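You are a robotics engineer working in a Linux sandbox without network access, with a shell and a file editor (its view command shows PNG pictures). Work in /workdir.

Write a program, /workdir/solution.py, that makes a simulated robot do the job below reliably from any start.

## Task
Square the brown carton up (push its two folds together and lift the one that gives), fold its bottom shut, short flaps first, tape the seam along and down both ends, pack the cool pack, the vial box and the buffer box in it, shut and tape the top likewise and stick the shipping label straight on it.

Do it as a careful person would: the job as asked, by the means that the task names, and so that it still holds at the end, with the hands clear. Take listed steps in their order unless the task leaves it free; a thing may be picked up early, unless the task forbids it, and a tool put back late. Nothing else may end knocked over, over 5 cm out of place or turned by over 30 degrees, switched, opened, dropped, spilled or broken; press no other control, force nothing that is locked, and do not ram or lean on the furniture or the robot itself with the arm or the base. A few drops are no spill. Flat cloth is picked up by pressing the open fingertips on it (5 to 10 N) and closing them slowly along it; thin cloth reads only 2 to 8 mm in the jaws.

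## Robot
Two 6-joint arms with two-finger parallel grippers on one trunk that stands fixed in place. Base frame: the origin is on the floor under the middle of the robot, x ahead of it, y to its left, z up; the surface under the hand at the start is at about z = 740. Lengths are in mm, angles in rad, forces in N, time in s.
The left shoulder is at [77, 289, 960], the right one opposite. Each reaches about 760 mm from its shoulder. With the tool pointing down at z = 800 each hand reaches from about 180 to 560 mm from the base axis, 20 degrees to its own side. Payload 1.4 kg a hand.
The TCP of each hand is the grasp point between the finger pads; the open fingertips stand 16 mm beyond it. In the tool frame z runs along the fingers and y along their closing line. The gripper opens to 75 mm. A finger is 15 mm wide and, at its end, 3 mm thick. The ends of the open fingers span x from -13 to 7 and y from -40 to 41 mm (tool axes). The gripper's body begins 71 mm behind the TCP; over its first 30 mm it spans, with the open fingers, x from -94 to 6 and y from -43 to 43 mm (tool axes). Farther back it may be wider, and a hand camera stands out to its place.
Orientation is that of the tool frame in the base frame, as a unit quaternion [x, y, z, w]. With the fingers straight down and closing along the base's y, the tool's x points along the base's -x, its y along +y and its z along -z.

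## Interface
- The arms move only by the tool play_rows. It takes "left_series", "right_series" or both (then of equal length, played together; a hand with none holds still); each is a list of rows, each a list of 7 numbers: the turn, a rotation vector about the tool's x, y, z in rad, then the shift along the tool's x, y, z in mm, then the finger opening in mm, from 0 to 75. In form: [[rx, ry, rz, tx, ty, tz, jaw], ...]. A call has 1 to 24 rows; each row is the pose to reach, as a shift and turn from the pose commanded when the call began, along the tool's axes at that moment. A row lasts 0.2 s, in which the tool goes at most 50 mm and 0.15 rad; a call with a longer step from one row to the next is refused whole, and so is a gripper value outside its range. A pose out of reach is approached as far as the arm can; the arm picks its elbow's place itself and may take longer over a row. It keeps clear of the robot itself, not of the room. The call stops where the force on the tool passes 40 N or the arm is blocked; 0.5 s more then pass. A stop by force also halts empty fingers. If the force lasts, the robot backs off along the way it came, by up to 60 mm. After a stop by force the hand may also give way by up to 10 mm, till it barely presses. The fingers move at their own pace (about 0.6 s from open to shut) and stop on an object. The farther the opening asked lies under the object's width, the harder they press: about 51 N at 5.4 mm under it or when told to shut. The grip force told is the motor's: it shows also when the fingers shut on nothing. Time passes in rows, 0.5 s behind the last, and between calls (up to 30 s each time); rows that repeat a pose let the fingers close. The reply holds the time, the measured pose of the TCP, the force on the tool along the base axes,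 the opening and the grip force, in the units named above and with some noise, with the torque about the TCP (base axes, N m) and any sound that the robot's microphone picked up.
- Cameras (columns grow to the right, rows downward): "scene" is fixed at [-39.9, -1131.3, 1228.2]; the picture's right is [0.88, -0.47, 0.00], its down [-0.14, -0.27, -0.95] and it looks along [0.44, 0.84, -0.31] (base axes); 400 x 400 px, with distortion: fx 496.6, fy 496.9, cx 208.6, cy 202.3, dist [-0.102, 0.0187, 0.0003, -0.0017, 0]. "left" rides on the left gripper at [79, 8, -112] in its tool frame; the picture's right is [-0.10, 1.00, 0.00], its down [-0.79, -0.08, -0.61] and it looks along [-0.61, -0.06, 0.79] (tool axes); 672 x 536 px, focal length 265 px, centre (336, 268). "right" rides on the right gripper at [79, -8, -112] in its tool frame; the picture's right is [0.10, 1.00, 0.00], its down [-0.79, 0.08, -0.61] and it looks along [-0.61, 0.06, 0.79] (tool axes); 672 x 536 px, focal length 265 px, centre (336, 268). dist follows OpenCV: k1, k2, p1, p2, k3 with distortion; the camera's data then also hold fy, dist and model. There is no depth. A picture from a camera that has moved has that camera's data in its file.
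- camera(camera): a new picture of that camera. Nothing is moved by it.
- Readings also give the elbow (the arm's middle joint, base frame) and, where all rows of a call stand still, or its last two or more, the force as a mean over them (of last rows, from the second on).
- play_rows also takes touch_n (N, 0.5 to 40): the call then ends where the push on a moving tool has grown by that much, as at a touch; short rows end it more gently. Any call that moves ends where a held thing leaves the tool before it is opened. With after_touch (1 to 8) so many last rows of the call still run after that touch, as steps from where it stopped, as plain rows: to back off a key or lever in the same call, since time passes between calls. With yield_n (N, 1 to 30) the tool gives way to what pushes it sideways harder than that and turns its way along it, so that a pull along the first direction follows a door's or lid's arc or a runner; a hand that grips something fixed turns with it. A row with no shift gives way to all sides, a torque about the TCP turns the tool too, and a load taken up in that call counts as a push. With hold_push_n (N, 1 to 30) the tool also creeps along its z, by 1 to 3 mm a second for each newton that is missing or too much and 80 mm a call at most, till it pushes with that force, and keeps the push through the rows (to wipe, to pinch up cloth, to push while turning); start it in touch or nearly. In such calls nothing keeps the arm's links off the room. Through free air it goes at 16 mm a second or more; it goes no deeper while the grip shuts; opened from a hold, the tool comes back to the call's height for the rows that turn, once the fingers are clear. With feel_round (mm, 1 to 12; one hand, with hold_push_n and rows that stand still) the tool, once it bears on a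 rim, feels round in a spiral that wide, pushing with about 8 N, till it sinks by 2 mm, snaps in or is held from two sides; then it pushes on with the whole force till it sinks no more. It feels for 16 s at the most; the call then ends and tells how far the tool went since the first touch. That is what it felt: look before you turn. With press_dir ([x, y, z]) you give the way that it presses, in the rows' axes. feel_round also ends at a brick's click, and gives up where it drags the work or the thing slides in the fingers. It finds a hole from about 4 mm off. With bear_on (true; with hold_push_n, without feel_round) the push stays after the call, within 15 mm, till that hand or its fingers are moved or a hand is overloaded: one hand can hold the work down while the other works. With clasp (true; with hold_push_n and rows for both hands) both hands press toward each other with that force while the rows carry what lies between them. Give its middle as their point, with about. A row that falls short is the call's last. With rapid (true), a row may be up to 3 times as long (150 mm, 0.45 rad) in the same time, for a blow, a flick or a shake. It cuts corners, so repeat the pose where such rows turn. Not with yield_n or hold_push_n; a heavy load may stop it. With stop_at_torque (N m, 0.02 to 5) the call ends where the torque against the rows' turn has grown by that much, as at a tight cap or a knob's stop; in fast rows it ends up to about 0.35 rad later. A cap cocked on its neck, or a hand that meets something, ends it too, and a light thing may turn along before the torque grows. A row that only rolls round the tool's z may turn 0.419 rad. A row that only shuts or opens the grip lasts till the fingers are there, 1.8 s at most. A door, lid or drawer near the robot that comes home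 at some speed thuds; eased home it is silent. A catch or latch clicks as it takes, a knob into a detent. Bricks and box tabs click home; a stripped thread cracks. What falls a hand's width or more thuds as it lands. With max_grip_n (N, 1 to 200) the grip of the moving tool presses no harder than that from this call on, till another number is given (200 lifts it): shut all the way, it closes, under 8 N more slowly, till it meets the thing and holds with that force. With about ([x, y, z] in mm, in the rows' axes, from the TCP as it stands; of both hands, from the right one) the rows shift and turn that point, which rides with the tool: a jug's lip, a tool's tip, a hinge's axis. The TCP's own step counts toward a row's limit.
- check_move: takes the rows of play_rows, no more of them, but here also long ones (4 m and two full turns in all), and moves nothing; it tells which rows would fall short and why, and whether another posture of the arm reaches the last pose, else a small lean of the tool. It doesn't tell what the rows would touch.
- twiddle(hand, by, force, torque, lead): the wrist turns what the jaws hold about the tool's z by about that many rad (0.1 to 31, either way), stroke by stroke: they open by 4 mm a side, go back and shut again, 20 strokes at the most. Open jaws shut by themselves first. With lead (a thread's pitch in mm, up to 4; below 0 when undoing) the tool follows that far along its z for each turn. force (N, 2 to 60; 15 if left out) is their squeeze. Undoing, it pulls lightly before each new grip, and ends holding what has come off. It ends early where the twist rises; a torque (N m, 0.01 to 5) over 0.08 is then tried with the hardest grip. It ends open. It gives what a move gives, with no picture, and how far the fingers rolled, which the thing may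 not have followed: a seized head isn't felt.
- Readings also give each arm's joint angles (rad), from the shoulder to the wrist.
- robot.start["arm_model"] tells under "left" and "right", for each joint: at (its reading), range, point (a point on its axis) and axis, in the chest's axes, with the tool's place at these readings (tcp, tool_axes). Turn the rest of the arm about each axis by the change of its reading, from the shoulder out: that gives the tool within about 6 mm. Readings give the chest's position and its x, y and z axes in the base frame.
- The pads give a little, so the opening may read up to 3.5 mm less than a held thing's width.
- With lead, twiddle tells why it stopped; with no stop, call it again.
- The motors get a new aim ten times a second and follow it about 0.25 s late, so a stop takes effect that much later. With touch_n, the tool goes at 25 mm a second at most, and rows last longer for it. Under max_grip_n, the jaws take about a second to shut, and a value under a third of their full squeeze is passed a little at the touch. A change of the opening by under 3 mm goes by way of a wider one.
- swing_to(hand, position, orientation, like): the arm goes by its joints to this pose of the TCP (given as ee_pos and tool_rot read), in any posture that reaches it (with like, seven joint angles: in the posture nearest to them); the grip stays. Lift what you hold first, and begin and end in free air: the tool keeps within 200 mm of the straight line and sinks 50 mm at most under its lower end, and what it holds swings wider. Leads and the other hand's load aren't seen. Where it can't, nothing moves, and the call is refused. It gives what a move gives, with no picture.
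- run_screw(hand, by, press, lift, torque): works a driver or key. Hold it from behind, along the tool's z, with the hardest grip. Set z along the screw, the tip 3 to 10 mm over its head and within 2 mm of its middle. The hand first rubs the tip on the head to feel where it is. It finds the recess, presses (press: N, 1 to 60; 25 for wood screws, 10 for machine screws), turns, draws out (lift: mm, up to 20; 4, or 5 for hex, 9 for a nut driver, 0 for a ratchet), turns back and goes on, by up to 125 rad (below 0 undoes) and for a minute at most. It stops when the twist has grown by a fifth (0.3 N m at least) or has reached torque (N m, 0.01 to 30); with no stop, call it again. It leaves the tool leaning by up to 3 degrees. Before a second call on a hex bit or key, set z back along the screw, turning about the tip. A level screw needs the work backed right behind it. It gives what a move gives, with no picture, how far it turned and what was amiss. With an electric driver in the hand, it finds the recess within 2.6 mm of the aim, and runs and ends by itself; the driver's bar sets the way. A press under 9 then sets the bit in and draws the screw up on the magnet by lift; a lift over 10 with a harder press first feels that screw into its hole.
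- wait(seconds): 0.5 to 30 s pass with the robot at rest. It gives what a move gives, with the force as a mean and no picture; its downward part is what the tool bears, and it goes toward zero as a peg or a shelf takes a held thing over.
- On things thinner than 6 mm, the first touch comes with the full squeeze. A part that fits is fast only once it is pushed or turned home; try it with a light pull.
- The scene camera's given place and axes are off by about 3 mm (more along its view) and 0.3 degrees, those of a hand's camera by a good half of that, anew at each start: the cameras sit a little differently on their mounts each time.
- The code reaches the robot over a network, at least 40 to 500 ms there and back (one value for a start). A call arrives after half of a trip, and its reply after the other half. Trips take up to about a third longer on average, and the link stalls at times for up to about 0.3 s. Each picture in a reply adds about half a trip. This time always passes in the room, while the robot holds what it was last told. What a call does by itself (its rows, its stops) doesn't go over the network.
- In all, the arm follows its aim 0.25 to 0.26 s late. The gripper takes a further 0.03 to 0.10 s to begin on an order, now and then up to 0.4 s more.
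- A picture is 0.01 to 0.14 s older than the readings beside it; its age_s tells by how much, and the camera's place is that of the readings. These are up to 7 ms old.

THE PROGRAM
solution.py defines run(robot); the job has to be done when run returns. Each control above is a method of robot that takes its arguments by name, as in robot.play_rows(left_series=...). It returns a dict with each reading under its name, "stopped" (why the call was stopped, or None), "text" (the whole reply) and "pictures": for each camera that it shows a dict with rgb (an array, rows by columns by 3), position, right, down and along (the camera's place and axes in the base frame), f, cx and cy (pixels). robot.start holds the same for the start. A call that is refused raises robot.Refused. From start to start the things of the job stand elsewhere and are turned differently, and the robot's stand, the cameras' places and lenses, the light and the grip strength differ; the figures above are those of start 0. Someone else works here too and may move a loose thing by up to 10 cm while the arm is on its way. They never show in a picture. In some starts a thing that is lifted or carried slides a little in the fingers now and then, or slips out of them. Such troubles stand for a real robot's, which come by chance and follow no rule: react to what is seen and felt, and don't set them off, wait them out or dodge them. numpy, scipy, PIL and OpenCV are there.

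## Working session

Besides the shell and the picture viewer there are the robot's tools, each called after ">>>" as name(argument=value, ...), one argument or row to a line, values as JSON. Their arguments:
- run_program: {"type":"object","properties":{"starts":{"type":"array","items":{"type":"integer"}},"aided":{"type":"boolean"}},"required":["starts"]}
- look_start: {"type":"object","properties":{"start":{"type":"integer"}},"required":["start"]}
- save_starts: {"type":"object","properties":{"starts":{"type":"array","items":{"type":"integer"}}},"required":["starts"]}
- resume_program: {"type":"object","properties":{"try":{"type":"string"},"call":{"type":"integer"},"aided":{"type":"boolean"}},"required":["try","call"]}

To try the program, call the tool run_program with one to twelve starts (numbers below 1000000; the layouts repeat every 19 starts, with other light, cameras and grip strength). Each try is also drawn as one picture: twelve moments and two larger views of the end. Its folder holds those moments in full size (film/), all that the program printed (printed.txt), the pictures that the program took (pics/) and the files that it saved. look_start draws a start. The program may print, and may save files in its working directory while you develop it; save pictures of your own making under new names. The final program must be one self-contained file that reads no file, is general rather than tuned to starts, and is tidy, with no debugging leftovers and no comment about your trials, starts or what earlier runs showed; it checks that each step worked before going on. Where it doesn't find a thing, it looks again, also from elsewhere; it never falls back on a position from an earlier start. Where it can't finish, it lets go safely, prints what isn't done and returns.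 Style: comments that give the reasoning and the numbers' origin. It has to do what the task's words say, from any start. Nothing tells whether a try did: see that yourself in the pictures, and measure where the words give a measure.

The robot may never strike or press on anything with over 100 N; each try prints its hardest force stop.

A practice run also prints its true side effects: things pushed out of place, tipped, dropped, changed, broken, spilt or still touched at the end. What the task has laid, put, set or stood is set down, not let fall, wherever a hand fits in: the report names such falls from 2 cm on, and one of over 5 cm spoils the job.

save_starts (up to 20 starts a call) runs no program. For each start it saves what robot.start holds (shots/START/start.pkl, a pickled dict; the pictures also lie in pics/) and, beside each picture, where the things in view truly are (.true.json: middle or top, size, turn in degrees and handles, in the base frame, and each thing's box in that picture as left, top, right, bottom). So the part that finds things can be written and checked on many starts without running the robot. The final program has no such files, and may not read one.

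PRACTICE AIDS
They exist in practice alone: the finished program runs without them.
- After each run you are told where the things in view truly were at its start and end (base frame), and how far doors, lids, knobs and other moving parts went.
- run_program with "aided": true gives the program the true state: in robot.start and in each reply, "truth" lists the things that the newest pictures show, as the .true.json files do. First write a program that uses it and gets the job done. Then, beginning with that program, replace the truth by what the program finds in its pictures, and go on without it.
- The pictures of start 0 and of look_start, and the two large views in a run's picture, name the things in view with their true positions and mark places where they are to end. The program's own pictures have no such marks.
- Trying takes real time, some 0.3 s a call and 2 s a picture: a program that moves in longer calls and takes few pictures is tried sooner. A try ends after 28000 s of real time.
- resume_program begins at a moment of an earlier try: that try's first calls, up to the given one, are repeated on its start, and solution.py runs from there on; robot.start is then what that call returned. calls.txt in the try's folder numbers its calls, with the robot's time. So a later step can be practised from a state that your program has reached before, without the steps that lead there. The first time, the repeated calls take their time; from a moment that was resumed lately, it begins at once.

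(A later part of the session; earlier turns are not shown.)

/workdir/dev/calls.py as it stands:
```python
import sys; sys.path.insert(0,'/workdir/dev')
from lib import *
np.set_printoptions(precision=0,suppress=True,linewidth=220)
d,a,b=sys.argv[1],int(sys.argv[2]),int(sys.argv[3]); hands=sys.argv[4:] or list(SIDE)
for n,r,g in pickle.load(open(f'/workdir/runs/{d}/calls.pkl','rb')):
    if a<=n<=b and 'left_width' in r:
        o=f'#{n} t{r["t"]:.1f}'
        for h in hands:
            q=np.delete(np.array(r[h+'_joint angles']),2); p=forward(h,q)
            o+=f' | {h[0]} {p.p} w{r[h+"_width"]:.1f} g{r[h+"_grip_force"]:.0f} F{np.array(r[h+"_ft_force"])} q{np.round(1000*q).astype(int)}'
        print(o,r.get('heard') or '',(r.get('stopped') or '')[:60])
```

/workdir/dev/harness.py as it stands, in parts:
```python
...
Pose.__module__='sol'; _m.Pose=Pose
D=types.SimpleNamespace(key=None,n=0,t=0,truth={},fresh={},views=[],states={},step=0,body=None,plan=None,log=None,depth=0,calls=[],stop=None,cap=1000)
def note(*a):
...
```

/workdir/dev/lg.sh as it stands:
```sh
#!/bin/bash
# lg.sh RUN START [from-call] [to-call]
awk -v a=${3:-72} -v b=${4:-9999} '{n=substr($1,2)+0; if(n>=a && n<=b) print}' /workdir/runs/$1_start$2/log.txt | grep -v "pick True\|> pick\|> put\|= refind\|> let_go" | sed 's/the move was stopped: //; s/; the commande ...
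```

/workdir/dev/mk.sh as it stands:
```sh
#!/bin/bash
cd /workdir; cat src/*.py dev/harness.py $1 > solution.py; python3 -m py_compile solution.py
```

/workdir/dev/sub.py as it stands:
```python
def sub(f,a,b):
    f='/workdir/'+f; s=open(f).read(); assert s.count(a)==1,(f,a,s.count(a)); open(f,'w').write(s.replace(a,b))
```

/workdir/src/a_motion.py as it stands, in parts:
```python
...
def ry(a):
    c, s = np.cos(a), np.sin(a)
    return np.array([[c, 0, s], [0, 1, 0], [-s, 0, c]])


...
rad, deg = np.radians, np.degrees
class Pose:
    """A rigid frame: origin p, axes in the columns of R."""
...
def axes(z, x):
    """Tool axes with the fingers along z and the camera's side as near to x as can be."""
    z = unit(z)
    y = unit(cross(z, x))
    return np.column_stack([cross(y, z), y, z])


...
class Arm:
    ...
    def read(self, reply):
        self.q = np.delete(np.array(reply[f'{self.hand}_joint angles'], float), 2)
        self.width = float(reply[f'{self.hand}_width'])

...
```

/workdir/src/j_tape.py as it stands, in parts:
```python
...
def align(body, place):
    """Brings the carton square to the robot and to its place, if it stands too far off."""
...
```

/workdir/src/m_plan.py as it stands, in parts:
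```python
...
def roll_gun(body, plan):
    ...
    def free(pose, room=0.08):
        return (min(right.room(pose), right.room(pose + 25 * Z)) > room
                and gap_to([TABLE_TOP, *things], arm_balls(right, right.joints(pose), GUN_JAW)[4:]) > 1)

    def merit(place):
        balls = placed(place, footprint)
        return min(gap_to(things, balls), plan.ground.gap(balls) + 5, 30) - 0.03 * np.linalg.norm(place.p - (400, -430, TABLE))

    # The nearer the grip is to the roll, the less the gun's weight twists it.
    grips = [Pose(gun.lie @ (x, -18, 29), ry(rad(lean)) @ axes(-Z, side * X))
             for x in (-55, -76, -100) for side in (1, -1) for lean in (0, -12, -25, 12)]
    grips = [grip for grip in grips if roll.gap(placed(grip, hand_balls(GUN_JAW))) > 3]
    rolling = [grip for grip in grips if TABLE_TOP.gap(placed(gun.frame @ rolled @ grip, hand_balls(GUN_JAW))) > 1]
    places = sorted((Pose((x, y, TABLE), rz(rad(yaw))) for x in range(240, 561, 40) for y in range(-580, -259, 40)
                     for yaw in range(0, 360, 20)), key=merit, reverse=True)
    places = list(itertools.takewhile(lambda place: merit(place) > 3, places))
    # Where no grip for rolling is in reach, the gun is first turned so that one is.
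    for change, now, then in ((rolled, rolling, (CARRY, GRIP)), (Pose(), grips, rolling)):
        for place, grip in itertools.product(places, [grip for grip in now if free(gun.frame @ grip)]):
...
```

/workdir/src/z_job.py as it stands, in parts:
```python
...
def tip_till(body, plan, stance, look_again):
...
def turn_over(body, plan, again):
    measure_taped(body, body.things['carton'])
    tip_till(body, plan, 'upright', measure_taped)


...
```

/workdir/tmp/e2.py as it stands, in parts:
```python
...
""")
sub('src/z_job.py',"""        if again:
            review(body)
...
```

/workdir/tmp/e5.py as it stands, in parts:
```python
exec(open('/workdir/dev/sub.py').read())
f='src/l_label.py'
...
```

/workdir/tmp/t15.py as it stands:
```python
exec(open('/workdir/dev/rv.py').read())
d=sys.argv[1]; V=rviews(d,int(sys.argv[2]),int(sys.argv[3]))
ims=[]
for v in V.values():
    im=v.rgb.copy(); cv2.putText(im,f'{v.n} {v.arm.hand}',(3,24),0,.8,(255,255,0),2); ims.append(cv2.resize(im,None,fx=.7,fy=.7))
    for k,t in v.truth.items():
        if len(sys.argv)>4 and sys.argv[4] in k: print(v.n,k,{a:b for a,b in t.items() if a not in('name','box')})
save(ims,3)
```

```bash
cd /workdir; cat > /tmp/e.py <<'E'
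exec(open('/workdir/dev/sub.py').read())
sub('src/z_job.py','''    tip_till(body, plan, 'upright', measure_taped)''','''    tip_till(body, plan, 'upright', measure_taped)
    align(body, plan.places['upright'].p)''')
E
python3 /tmp/e.py; sed -n 215,290p src/m_plan.py; cat tmp/x1.py; W=200 dev/lg.sh 078 1 70 420 | grep -v "roller\|heard rip\|confirm"
```

```text
                return
    raise Failed('the tape gun has fallen where it cannot be picked up')


def recover_gun(body, plan):
    """Looks for the gun from afar, in case it has slipped, and gets it to lie on its side."""
    for _ in range(6):
        for _ in range(2):      # the second time with the cameras aimed right at it
            gun = body.things[Gun.name] = search(body, Gun.name, body.things[Gun.name].frame.p, [body.right])
        if isinstance(gun, Gun):
            return
        roll_gun(body, plan)
    raise Failed('the tape gun does not lie on its side')


def station_gun(body, plan):
    """Carries the gun to its station unless it lies there. Its home is where it is first taken from."""
    if plan.station is None or max(body.things[Gun.name].frame.gap(plan.station) / vec(25, 0.2)) > 1:
        try:
            take_gun(body, CARRY, GRIP)
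        finally:
            plan.home = plan.home or body.right.thing and body.right.thing.frame
        station = gun_station(body, plan, body.right.thing)
        put(body, body.right, station, GUN_JAW)
        plan.station = station


def review(body):
    """Looks the table over and measures the loose things anew."""
    views = [view for y in (260, -40, -380) for view in look_round(body, vec(420, y, TABLE), 330, body.both)]
    for name in ('carton', Gun.name, 'label', *ITEMS):
        refind(body, name, nearest(views, body.things[name].frame.p, 4), body.both)


def packable(body, plan, name):
    item, things = body.things[name], at_packing(body, plan, name)
    return bool(item_grips(body, item, things)) or haul_way(body, plan.ground, item, things) is not None


def clear_one(body, plan, keep_out, for_packing):
    """Moves one item that lies in some room or, with for_packing, could not be packed from where
    it lies. Returns whether it did. An item with nowhere to go stays, and may get nudged."""
    names = [name for name in ITEMS if plan.parked.count(name) < 3 and (
        body.things[name].gap(keep_out) < 4 - 7 * (name in plan.parked) or for_packing and not packable(body, plan, name))]
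    both = np.vstack([keep_out, plan.zone])
    return (any(park(body, plan, name, both, 6) for name in names)
            or any(haul(body, plan.ground, name) for name in names if not item_grips(body, body.things[name], others(body, name)))
            or any(park(body, plan, name, room, 1) for room in (both, keep_out) for name in names))


def make_room(body, plan):
    """Slides the flat carton to its place and puts everything else out of the work's way."""
    reviewed = False
    for _ in range(30):
        flat = body.things['carton']
        if max(flat.middle.gap(plan.places['flat']) / vec(13, rad(6))) > 1:
            way, spare, swept = drag_way(body, plan)
            if spare < -6 and plan.station is None:
                station_gun(body, plan)
            elif not clear_one(body, plan, swept, False):
                drag(body, way[0])
                refind(body, 'carton', look_round(body, body.things['carton'].middle.p, 330, body.both), body.both)
        elif plan.station is None:
            station_gun(body, plan)
        elif not clear_one(body, plan, plan.zone, True):
            if reviewed:
                return
            review(body)
            reviewed = True
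    raise Failed('the table cannot be cleared')

import inspect
def exp(body, plan, again):
    if again: return recover_gun(body, plan)
    src=open('/workdir/src/m_plan.py').read(); src=src[src.index('def roll_gun'):src.index('def recover_gun')]
    a=src.index('    turn = {'); b=src.index('\n',a)
    src=src[:a]+"    turn = {'side': FallenGun.TURNS['roll'] @ rx(rad(22)), 'roll': rx(-rad(158))}[gun.rests_on]"+src[b:]
    exec(src.replace('def roll_gun','def upset').replace('(CARRY, GRIP)','grips'),globals())
    plan.home=body.things[Gun.name].frame
    FallenGun.TURNS['side']=np.eye(3); g=FallenGun(plan.home,'side'); g.width=22; del FallenGun.TURNS['side']
    body.things[Gun.name]=g
    for _ in range(4):
        upset(body,plan)
        for _ in range(2): g=body.things[Gun.name]=search(body,Gun.name,body.things[Gun.name].frame.p,[body.right])
        if isinstance(g,Gun):
            FallenGun.TURNS['side']=np.eye(3); body.things[Gun.name]=g=FallenGun(g.frame,'side'); g.width=22; del FallenGun.TURNS['side']
        if g.rests_on not in('side','roll'): break
    recover_gun(body, plan); station_gun(body, plan); plan.station=None
    review(body)
_run2=run
def run(robot):
    if np.abs(vec(*robot.start['left_ee_pos'])-EXP_AT).max()<0.6: STEPS.insert(0,('exp',exp)); D.cap=1100
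    _run2(robot)
EXP_AT=vec(265.4, 463.1, 954.6)
# {1: [265.4, 463.1, 954.6], 6: [269.6, 40.0, 998.9], 11: [304.9, 128.0, 956.4], 14: [265.3, 289.4, 977.5], 18: [269.4, 457.0, 998.6], 0: [315.1, 114.5, 955.5], 2: [278.1, 279.2, 1028.1], 3: [304.6, 135.2, 1000.0], 4: [301.4, 144.0, 1022.1], 5: [328.6, 221.1, 956.0], 7: [290.4, 266.4, 981.1], 8: [368.6, 283.3, 955.9]}
#70 t141 places [388. 0. 740.] [378. -95. 740.]@0
#70 t141 carton [388.5 -62.5] 19.5° s1.00 | err [ 0.5 -4.5] 0.5°
#70 t141 tape gun [ 545.3 -481.6] -12.0° s0.95 | err [ 5.3 -2.6] 1.0°
#70 t141 label [ 614.7 -326.8] 0.7° s0.98 | err [ 2.7 -2.8] 0.7°
#70 t141 cool pack [565. 284.5] -179.2° s0.77 | err [-1. -4.5] -0.2°
#70 t141 vial box [351. 135.4] 167.3° s0.83 | err [-0. -4.6] 0.3°
#70 t141 buffer box [520. 175.] 63.2° s0.81 | err [-1. -3.] 1.2°
#70 t141 STEP exp
#89 t202 > search tape gun [ 440. -460. 740.] 
#93 t210 = search roll [ 433.6 -445.9] 10.1° s0.59 | true {'centre': [419.0, -413.0, 789.0], 'yaw': 10.0, 'tilt': 90}
#93 t210 > search tape gun [ 433.6 -445.9 739.7] 
#97 t220 = search roll [ 432.3 -445.7] 10.3° s0.68 | true {'centre': [419.0, -413.0, 789.0], 'yaw': 10.0, 'tilt': 90}
#106 t240 = pick False
#106 t240 > search tape gun [ 429.9 -446.4 739.7] 
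#110 t246 = search roll [ 429.7 -442.9] 7.0° s0.61 | true {'centre': [420.0, -409.0, 789.0], 'yaw': 7.0, 'tilt': 90}
#110 t246 > search tape gun [ 429.7 -442.9 739.7] 
#114 t256 = search roll [ 433.4 -442. ] 7.4° s0.63 | true {'centre': [420.0, -409.0, 789.0], 'yaw': 7.0, 'tilt': 90}
#127 t281 = pick False
#127 t281 > search tape gun [ 429.2 -442.7 739.8] 
#131 t287 = search roll [ 433.5 -438.6] 4.4° s0.60 | true {'centre': [420.0, -405.0, 789.0], 'yaw': 4.0, 'tilt': 90}
#131 t287 > search tape gun [ 433.5 -438.6 739.8] 
#135 t296 = search roll [ 428. -439.6] 3.9° s0.62 | true {'centre': [420.0, -405.0, 789.0], 'yaw': 4.0, 'tilt': 90}
#147 t320 = pick False
#147 t320 > search tape gun [ 427.2 -439.2 739.7] 
#151 t326 = search roll [ 433. -435.9] 2.9° s0.60 | true {'centre': [421.0, -401.0, 789.0], 'yaw': 3.0, 'tilt': 90}
#151 t326 > search tape gun [ 433. -435.9 739.8] 
#155 t335 = search roll [ 433.9 -435.1] 3.3° s0.58 | true {'centre': [421.0, -401.0, 789.0], 'yaw': 3.0, 'tilt': 90}
#155 t335 > recover_gun 
#155 t335 > search tape gun [ 433.9 -435.1 739.8] 
#159 t344 = search roll [ 429.1 -435.8] 2.9° s0.63 | true {'centre': [421.0, -401.0, 789.0], 'yaw': 3.0, 'tilt': 90}
#159 t344 > search tape gun [ 429.1 -435.8 739.7] 
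#163 t353 = search roll [ 428.7 -435.9] 2.8° s0.63 | true {'centre': [421.0, -401.0, 789.0], 'yaw': 3.0, 'tilt': 90}
#163 t353 > roll_gun 
#173 t373 = pick False
#173 t373 > search tape gun [ 426.6 -435.7 739.6] 
#177 t379 = search roll [ 429.1 -432.4] 0.3° s0.65 | true {'centre': [422.0, -398.0, 789.0], 'yaw': 0.0, 'tilt': 90}
#177 t379 > search tape gun [ 429.1 -432.4 739.7] 
#181 t388 = search roll [ 429.1 -431.6] 0.4° s0.65 | true {'centre': [422.0, -398.0, 789.0], 'yaw': 0.0, 'tilt': 90}
#181 t388 > roll_gun 
#192 t408 = pick False
#192 t408 > search tape gun [ 425.9 -431.8 739.6] 
#196 t414 = search roll [ 429.4 -428.3] -2.1° s0.68 | true {'centre': [423.0, -394.0, 789.0], 'yaw': -2.0, 'tilt': 90}
#196 t414 > search tape gun [ 429.4 -428.3 739.7] 
#200 t423 = search roll [ 429.1 -428.2] -2.2° s0.67 | true {'centre': [423.0, -394.0, 789.0], 'yaw': -2.0, 'tilt': 90}
#200 t423 > roll_gun 
#213 t446 = pick False
#213 t446 > search tape gun [ 426.1 -428.1 739.7] 
#217 t451 = search roll [ 433.5 -424.6] -3.4° s0.67 | true {'centre': [426.0, -391.0, 789.0], 'yaw': -4.0, 'tilt': 90}
#217 t451 > search tape gun [ 433.5 -424.6 739.7] 
#221 t459 = search roll [ 433.7 -424.3] -3.3° s0.62 | true {'centre': [426.0, -391.0, 789.0], 'yaw': -4.0, 'tilt': 90}
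#221 t459 > roll_gun 
#232 t479 = pick False
#232 t479 > search tape gun [ 428.9 -424.6 739.7] 
#236 t485 = search roll [ 433.3 -421.2] -5.7° s0.64 | true {'centre': [427.0, -387.0, 789.0], 'yaw': -6.0, 'tilt': 90}
#236 t485 > search tape gun [ 433.3 -421.2 739.7] 
#240 t495 = search roll [ 433.1 -421.4] -5.7° s0.62 | true {'centre': [427.0, -387.0, 789.0], 'yaw': -6.0, 'tilt': 90}
#240 t495 > roll_gun 
#251 t517 = pick False
#251 t517 > search tape gun [ 427.1 -420.9 739.7] 
#255 t523 = search roll [ 434.7 -417.3] -6.8° s0.64 | true {'centre': [429.0, -383.0, 789.0], 'yaw': -7.0, 'tilt': 90}
#255 t523 > search tape gun [ 434.7 -417.3 739.7] 
#259 t532 = search roll [ 433.9 -417.3] -6.8° s0.64 | true {'centre': [429.0, -383.0, 789.0], 'yaw': -7.0, 'tilt': 90}
#259 t532 > roll_gun 
#270 t554 = pick False
#270 t554 FAILED the tape gun does not lie on its side recover_gun:2677 < exp:3066
#271 t556 > recover_gun 
#271 t556 > search tape gun [ 428.7 -416.7 739.7] 
#275 t562 = search roll [ 436.3 -413.7] -7.5° s0.62 | true {'centre': [431.0, -379.0, 789.0], 'yaw': -8.0, 'tilt': 90}
#275 t562 > search tape gun [ 436.3 -413.7 739.7] 
#279 t571 = search roll [ 435.1 -413.3] -7.5° s0.66 | true {'centre': [431.0, -379.0, 789.0], 'yaw': -8.0, 'tilt': 90}
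#279 t571 > roll_gun 
#287 t589 = pick False
#287 t589 > search tape gun [ 430.5 -412.9 739.7] 
#291 t594 = search roll [ 434.9 -410.3] -9.9° s0.66 | true {'centre': [432.0, -377.0, 789.0], 'yaw': -11.0, 'tilt': 90}
#291 t594 > search tape gun [ 434.9 -410.3 739.7] 
#295 t604 = search roll [ 434.2 -410.2] -9.9° s0.67 | true {'centre': [432.0, -377.0, 789.0], 'yaw': -11.0, 'tilt': 90}
#295 t604 > roll_gun 
#307 t626 = pick False
#307 t626 > search tape gun [ 431. -409.5 739.7] 
#311 t631 = search roll [ 436.2 -406.5] -11.0° s0.66 | true {'centre': [433.0, -373.0, 789.0], 'yaw': -12.0, 'tilt': 90}
#311 t631 > search tape gun [ 436.2 -406.5 739.7] 
#315 t640 = search roll [ 436.1 -406.5] -11.1° s0.69 | true {'centre': [433.0, -373.0, 789.0], 'yaw': -12.0, 'tilt': 90}
#315 t640 > roll_gun 
#326 t661 = pick False
#326 t661 > search tape gun [ 432. -406. 739.7] 
#330 t667 = search roll [ 435.5 -403.5] -13.5° s0.72 | true {'centre': [435.0, -370.0, 789.0], 'yaw': -14.0, 'tilt': 90}
#330 t667 > search tape gun [ 435.5 -403.5 739.7] 
#334 t676 = search roll [ 436.1 -403.8] -13.5° s0.67 | true {'centre': [435.0, -370.0, 789.0], 'yaw': -14.0, 'tilt': 90}
#334 t676 > roll_gun 
#343 t694 = pick False
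#343 t694 > search tape gun [ 431.1 -402.6 739.6] 
#347 t699 = search roll [ 435.1 -400. ] -15.7° s0.71 | true {'centre': [436.0, -367.0, 789.0], 'yaw': -16.0, 'tilt': 90}
#347 t699 > search tape gun [ 435.1 -400. 739.7] 
#351 t708 = search roll [ 436.3 -400.4] -15.6° s0.72 | true {'centre': [436.0, -367.0, 789.0], 'yaw': -16.0, 'tilt': 90}
#351 t708 > roll_gun 
#361 t726 = pick False
#361 t726 > search tape gun [ 432.4 -399.7 739.7] 
#365 t732 = search roll [ 436.8 -396.5] -16.6° s0.71 | true {'centre': [439.0, -364.0, 789.0], 'yaw': -17.0, 'tilt': 90}
#365 t732 > search tape gun [ 436.8 -396.5 739.8] 
#369 t742 = search roll [ 439. -397.1] -16.6° s0.66 | true {'centre': [439.0, -364.0, 789.0], 'yaw': -17.0, 'tilt': 90}
#369 t742 > roll_gun 
#381 t764 = pick False
#381 t764 FAILED the tape gun does not lie on its side recover_gun:2677 < exp:3052
#382 t766 > recover_gun 
#382 t766 > search tape gun [ 434.7 -396.3 739.7] 
#386 t772 = search [ 476.1 -363.8] -17.0° s0.98 | err [ 4.1 -3.8] 1.0°
#386 t772 > search tape gun [ 476.1 -363.8 740. ] 
#390 t780 = search [ 476.4 -363.2] -17.0° s0.96 | err [ 4.4 -3.2] 1.0°
#390 t780 STEP square_up
#390 t780 > drag [ 371. -114. 740.]@0
#404 t810 > drag [378. -95. 740.]@0
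```

```bash
cd /workdir; python3 dev/calls.py 078_start1 163 173 right | cut -c1-130; python3 dev/calls.py 078_start1 200 213 right | cut -c1-130; echo; python3 dev/calls.py 078_start7 262 285 right | cut -c1-130; sed -n '/^class FallenGun/,/^class Label/p' src/d_shapes.py; python3 tmp/t15.py 078_start1 159 172 gun | cut -c1-250
```

```text
#164 t360.6 | r [ 365. -399.  879.] w60.0 g0 F[ 6. -2.  0.] q[-330  115 2115  576 1457 -316]  
#166 t362.4 | r [ 362. -398.  828.] w60.0 g0 F[0. 0. 2.] q[-333  208 2234  368 1452 -328]  
#167 t363.8 | r [ 361. -399.  827.] w60.0 g0 F[ 2. -0. -0.] q[-335  208 2239  360 1452 -337]  
#168 t365.0 | r [ 362. -400.  829.] w60.0 g0 F[-1.  1. -2.] q[-337  204 2238  361 1450 -337]  
#170 t367.6 | r [ 360. -399.  778.] w60.0 g0 F[1. 0. 2.] q[-337  344 2314  150 1449 -337]  
#171 t369.7 | r [ 361. -399.  779.] w45.5 g52 F[-1.  0.  3.] q[-339  344 2313  148 1447 -319]  
#172 t371.3 | r [ 361. -399.  779.] w60.7 g0 F[-1.  1.  2.] q[-339  344 2313  147 1447 -330]  
#173 t373.0 | r [ 364. -400.  878.] w60.7 g0 F[-3.  1. -3.] q[-339  108 2126  567 1447 -332]  
#201 t429.1 | r [ 368. -387.  879.] w59.4 g0 F[ 3.  0. -0.] q[-276   98 2135  550 1518 -190]  
#203 t431.0 | r [ 363. -385.  826.] w59.4 g0 F[ 1. -1.  2.] q[-279  199 2257  340 1510 -197]  
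#204 t432.2 | r [ 365. -388.  830.] w59.4 g0 F[ 1.  1. -2.] q[-288  188 2257  333 1506 -199]  
#205 t433.5 | r [ 365. -388.  830.] w59.4 g0 F[-5.  1. -1.] q[-286  194 2248  347 1510 -204]  
#206 t434.7 | r [ 362. -386.  827.] w59.4 g0 F[ 0. -1.  2.] q[-284  195 2257  346 1506 -202]  
#208 t437.2 | r [ 359. -386.  777.] w59.4 g0 F[-1.  0.  2.] q[-284  335 2334  133 1510 -202]  
#209 t438.5 | r [ 362. -387.  778.] w59.4 g0 F[-2.  1.  1.] q[-286  339 2328  127 1510 -202]  
#210 t439.7 | r [ 365. -387.  780.] w59.4 g0 F[ 3. -2. -2.] q[-283  332 2328  120 1510 -202]  
#211 t441.9 | r [ 366. -387.  781.] w45.7 g55 F[ 2. -1. -0.] q[-283  330 2328  120 1510 -195]  
#212 t443.6 | r [ 366. -387.  781.] w60.4 g0 F[ 2. -2. -2.] q[-281  330 2328  120 1511 -195]  
#213 t445.5 | r [ 368. -388.  881.] w60.4 g0 F[ 2. -1. -1.] q[-283   87 2140  545 1510 -197]  

#262 t560.4 | r [ 415. -492.  837.] w59.8 g0 F[ 4. -2. -1.] q[-597  637 1562  876 1541  970]  
#264 t562.8 | r [ 413. -492.  789.] w59.8 g0 F[1. 1. 2.] q[-599  712 1644  717 1543  974]  
#265 t564.0 | r [ 414. -490.  786.] w59.8 g0 F[-4.  2.  1.] q[-595  723 1637  721 1543  970]  
#266 t565.1 | r [ 418. -492.  790.] w59.8 g0 F[ 1. -1. -0.] q[-595  721 1623  724 1541  972]  
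#267 t567.1 | r [ 418. -492.  790.] w34.1 g57 F[ 3. -1.  1.] q[-595  721 1623  726 1541  974]  
#268 t568.7 | r [ 422. -493.  817.] w34.1 g57 F[-1. -1. -7.] q[-593  670 1590  791 1536  976]  
#269 t570.1 | r [ 423. -493.  863.] w34.1 g57 F[ 1. -1. -7.] q[-592  604 1504  939 1536  977]  
#270 t575.9 | r [ 445. -455.  859.] w34.1 g57 F[-11.  -3.  -3.] q[ -45 1070 1073 1422 2709  827]  
#271 t577.2 | r [ 449. -456.  812.] w34.1 g56 F[-4. -1. -4.] q[ -49 1236  955 1421 2690  768]  
#272 t578.4 | r [ 449. -455.  811.] w34.1 g57 F[ 0.  0. -4.] q[ -49 1239  951 1421 2681  747]  
#273 t579.6 | r [ 444. -454.  803.] w34.1 g56 F[-4. -3. -4.] q[ -49 1253  963 1422 2679  782]  
#274 t581.4 | r [ 436. -454.  785.] w34.1 g58 F[-4.  0. -3.] q[ -51 1302  965 1419 2679  771]  
#275 t582.6 | r [ 436. -454.  783.] w34.1 g57 F[-2. -2.  2.] q[ -49 1309  960 1417 2677  770]  
#276 t585.2 | r [ 438. -454.  782.] w60.0 g1 F[ 2.  0. -1.] q[ -49 1307  960 1407 2676  768]  
#277 t587.0 | r [ 451. -404.  845.] w59.6 g0 F[-3. -2.  0.] q[  72 1052 1133 1447 2686 1164]  
#278 t592.3 | r [ 354. -432.  952.] w74.9 g0 F[-1.  1.  0.] q[-447   52 1878  901 1386 -553]  
#280 t595.5 | r [ 376. -377.  944.] w74.9 g0 F[-4.  0. -1.] q[-187  105 1852  897 1751  309]  
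#282 t598.8 | r [ 360. -422.  952.] w74.9 g0 F[ 6. -2.  2.] q[-414   52 1878  894 1382 -546]  
#284 t601.9 | r [ 378. -365.  945.] w74.9 g0 F[-4. -1. -2.] q[-152   99 1854  899 1747  316]  
class FallenGun(Shape):
    """The roll, handle and roller of a gun that has slipped and come to rest in another way."""
    colour, name, weight, enough = 'red or tape', Gun.name, Gun.weight, 0.45
    PARTS = [drum(Gun.HUB, 55, 4, 54), corners((-152, -27, 13), (-24, -9, 45)), drum(Gun.ROLLER, 11.5, 4, 54)]
    # It rests on its roll or roller together with the handle's end, or on its hub.
    TURNS = {'roll': ry(-rad(21.4)) @ rx(-np.pi / 2), 'roller': ry(-rad(6.9)) @ rx(np.pi / 2), 'hub': rx(np.pi)}

    def __init__(self, frame, rests_on):
        super().__init__(frame)
        self.rests_on, self.lie = rests_on, self.touching(self.TURNS[rests_on])
        self.width, self.balance = Gun.width if rests_on == 'hub' else 32.0, self.lie @ Gun.balance

    @classmethod
    def touching(cls, turn):
        """The gun's own frame, so turned, when its lowest point is at height zero."""
        points = np.vstack(cls.PARTS + [drum(Gun.HUB, 15, 0, 58)])
        return Pose(-Z * (points @ turn[2]).min(), turn)

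    def parts(self):
        return [self.lie @ part for part in self.PARTS]

    def bounds(self):
        return [(part.min(axis=0) - (0, 4, 0), part.max(axis=0) + (0, 4, 0)) for part in self.parts()]


class Label(Shape):
159 red tape gun {'centre': [421.0, -401.0, 789.0], 'size': [307.0, 125.0, 58.0], 'yaw': 3.0, 'tilt': 90, 'foot_top_z': [676.0, 903.0], 'handles': [[328.0, -406.0, 772.0]]}
161 red tape gun {'centre': [421.0, -401.0, 789.0], 'size': [307.0, 125.0, 58.0], 'yaw': 3.0, 'tilt': 90, 'foot_top_z': [676.0, 903.0], 'handles': [[328.0, -406.0, 772.0]]}
163 red tape gun {'centre': [421.0, -401.0, 789.0], 'size': [307.0, 125.0, 58.0], 'yaw': 3.0, 'tilt': 90, 'foot_top_z': [676.0, 903.0], 'handles': [[328.0, -406.0, 772.0]]}
165 red tape gun {'centre': [421.0, -401.0, 789.0], 'size': [307.0, 125.0, 58.0], 'yaw': 3.0, 'tilt': 90, 'foot_top_z': [676.0, 903.0], 'handles': [[328.0, -406.0, 772.0]]}
169 red tape gun {'centre': [421.0, -401.0, 789.0], 'size': [307.0, 125.0, 58.0], 'yaw': 3.0, 'tilt': 90, 'foot_top_z': [676.0, 903.0], 'handles': [[328.0, -406.0, 772.0]]}
```

View /workdir/tmp/m.png

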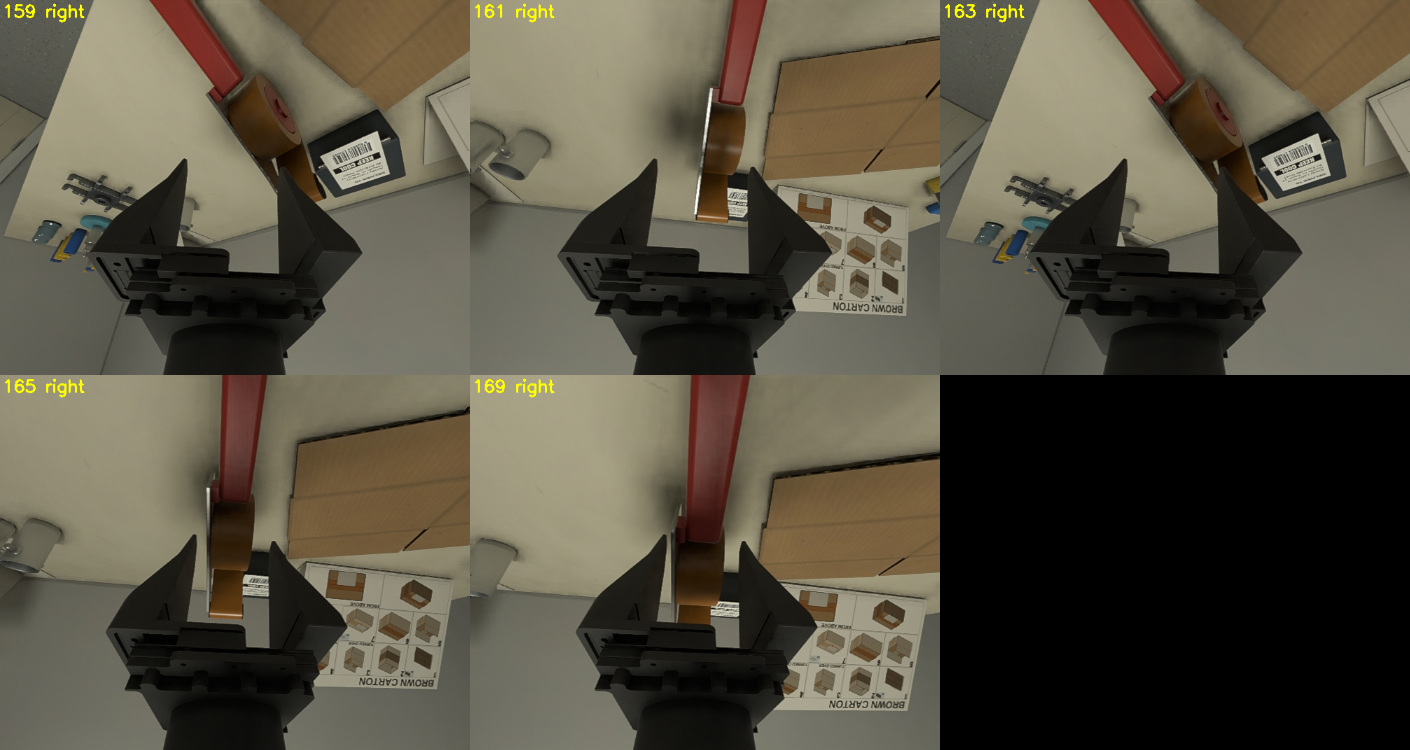

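```bash
cd /workdir; cat > /tmp/e.py <<'E'
exec(open('/workdir/dev/sub.py').read())
sub('src/m_plan.py','''    # The nearer the grip is to the roll, the less the gun's weight twists it.
    grips = [Pose(gun.lie @ (x, -18, 29), ry(rad(lean)) @ axes(-Z, side * X))
             for x in (-55, -76, -100) for side in (1, -1) for lean in (0, -12, -25, 12)]''','''    # The nearer the grip is to the roll, the less the gun's weight twists it; but the side plate begins at -45 mm.
    grips = [Pose(gun.lie @ (x, -18, 29), ry(rad(lean)) @ axes(-Z, side * X))
             for x, side in ((-64, 1), (-82, 1), (-86, -1), (-102, 1), (-102, -1)) for lean in (0, -12, -25, 12)]''')
sub('dev/harness.py','cap=1000','cap=1250')
E
python3 /tmp/e.py; dev/mk.sh; (timeout 560 python3 dev/dry.py 0 5 14 18 > tmp/o1.txt 2>&1 & timeout 560 python3 dev/dry.py 6 8 7 11 > tmp/o2.txt 2>&1; wait); cat tmp/o1.txt tmp/o2.txt | cut -c1-260 | tail -70
```

```text
0 The carton is packed, taped and labelled.
   sim 1343 calls 576 cpu 46 [388.   0. 740.]
5 The carton is packed, taped and labelled.
   sim 1290 calls 540 cpu 45 [388.   0. 740.]
14 The carton is packed, taped and labelled.
   sim 1329 calls 563 cpu 55 [368.  20. 740.]
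18 The carton is packed, taped and labelled.
   sim 1390 calls 587 cpu 57 [388.   0. 740.]
6 The carton is packed, taped and labelled.
   sim 1330 calls 557 cpu 45 [388.   0. 740.]
8 The carton is packed, taped and labelled.
   sim 1312 calls 556 cpu 47 [388.   0. 740.]
7 The carton is packed, taped and labelled.
   sim 1260 calls 531 cpu 52 [388.   0. 740.]
11 The carton is packed, taped and labelled.
   sim 1321 calls 552 cpu 56 [388.   0. 740.]
```

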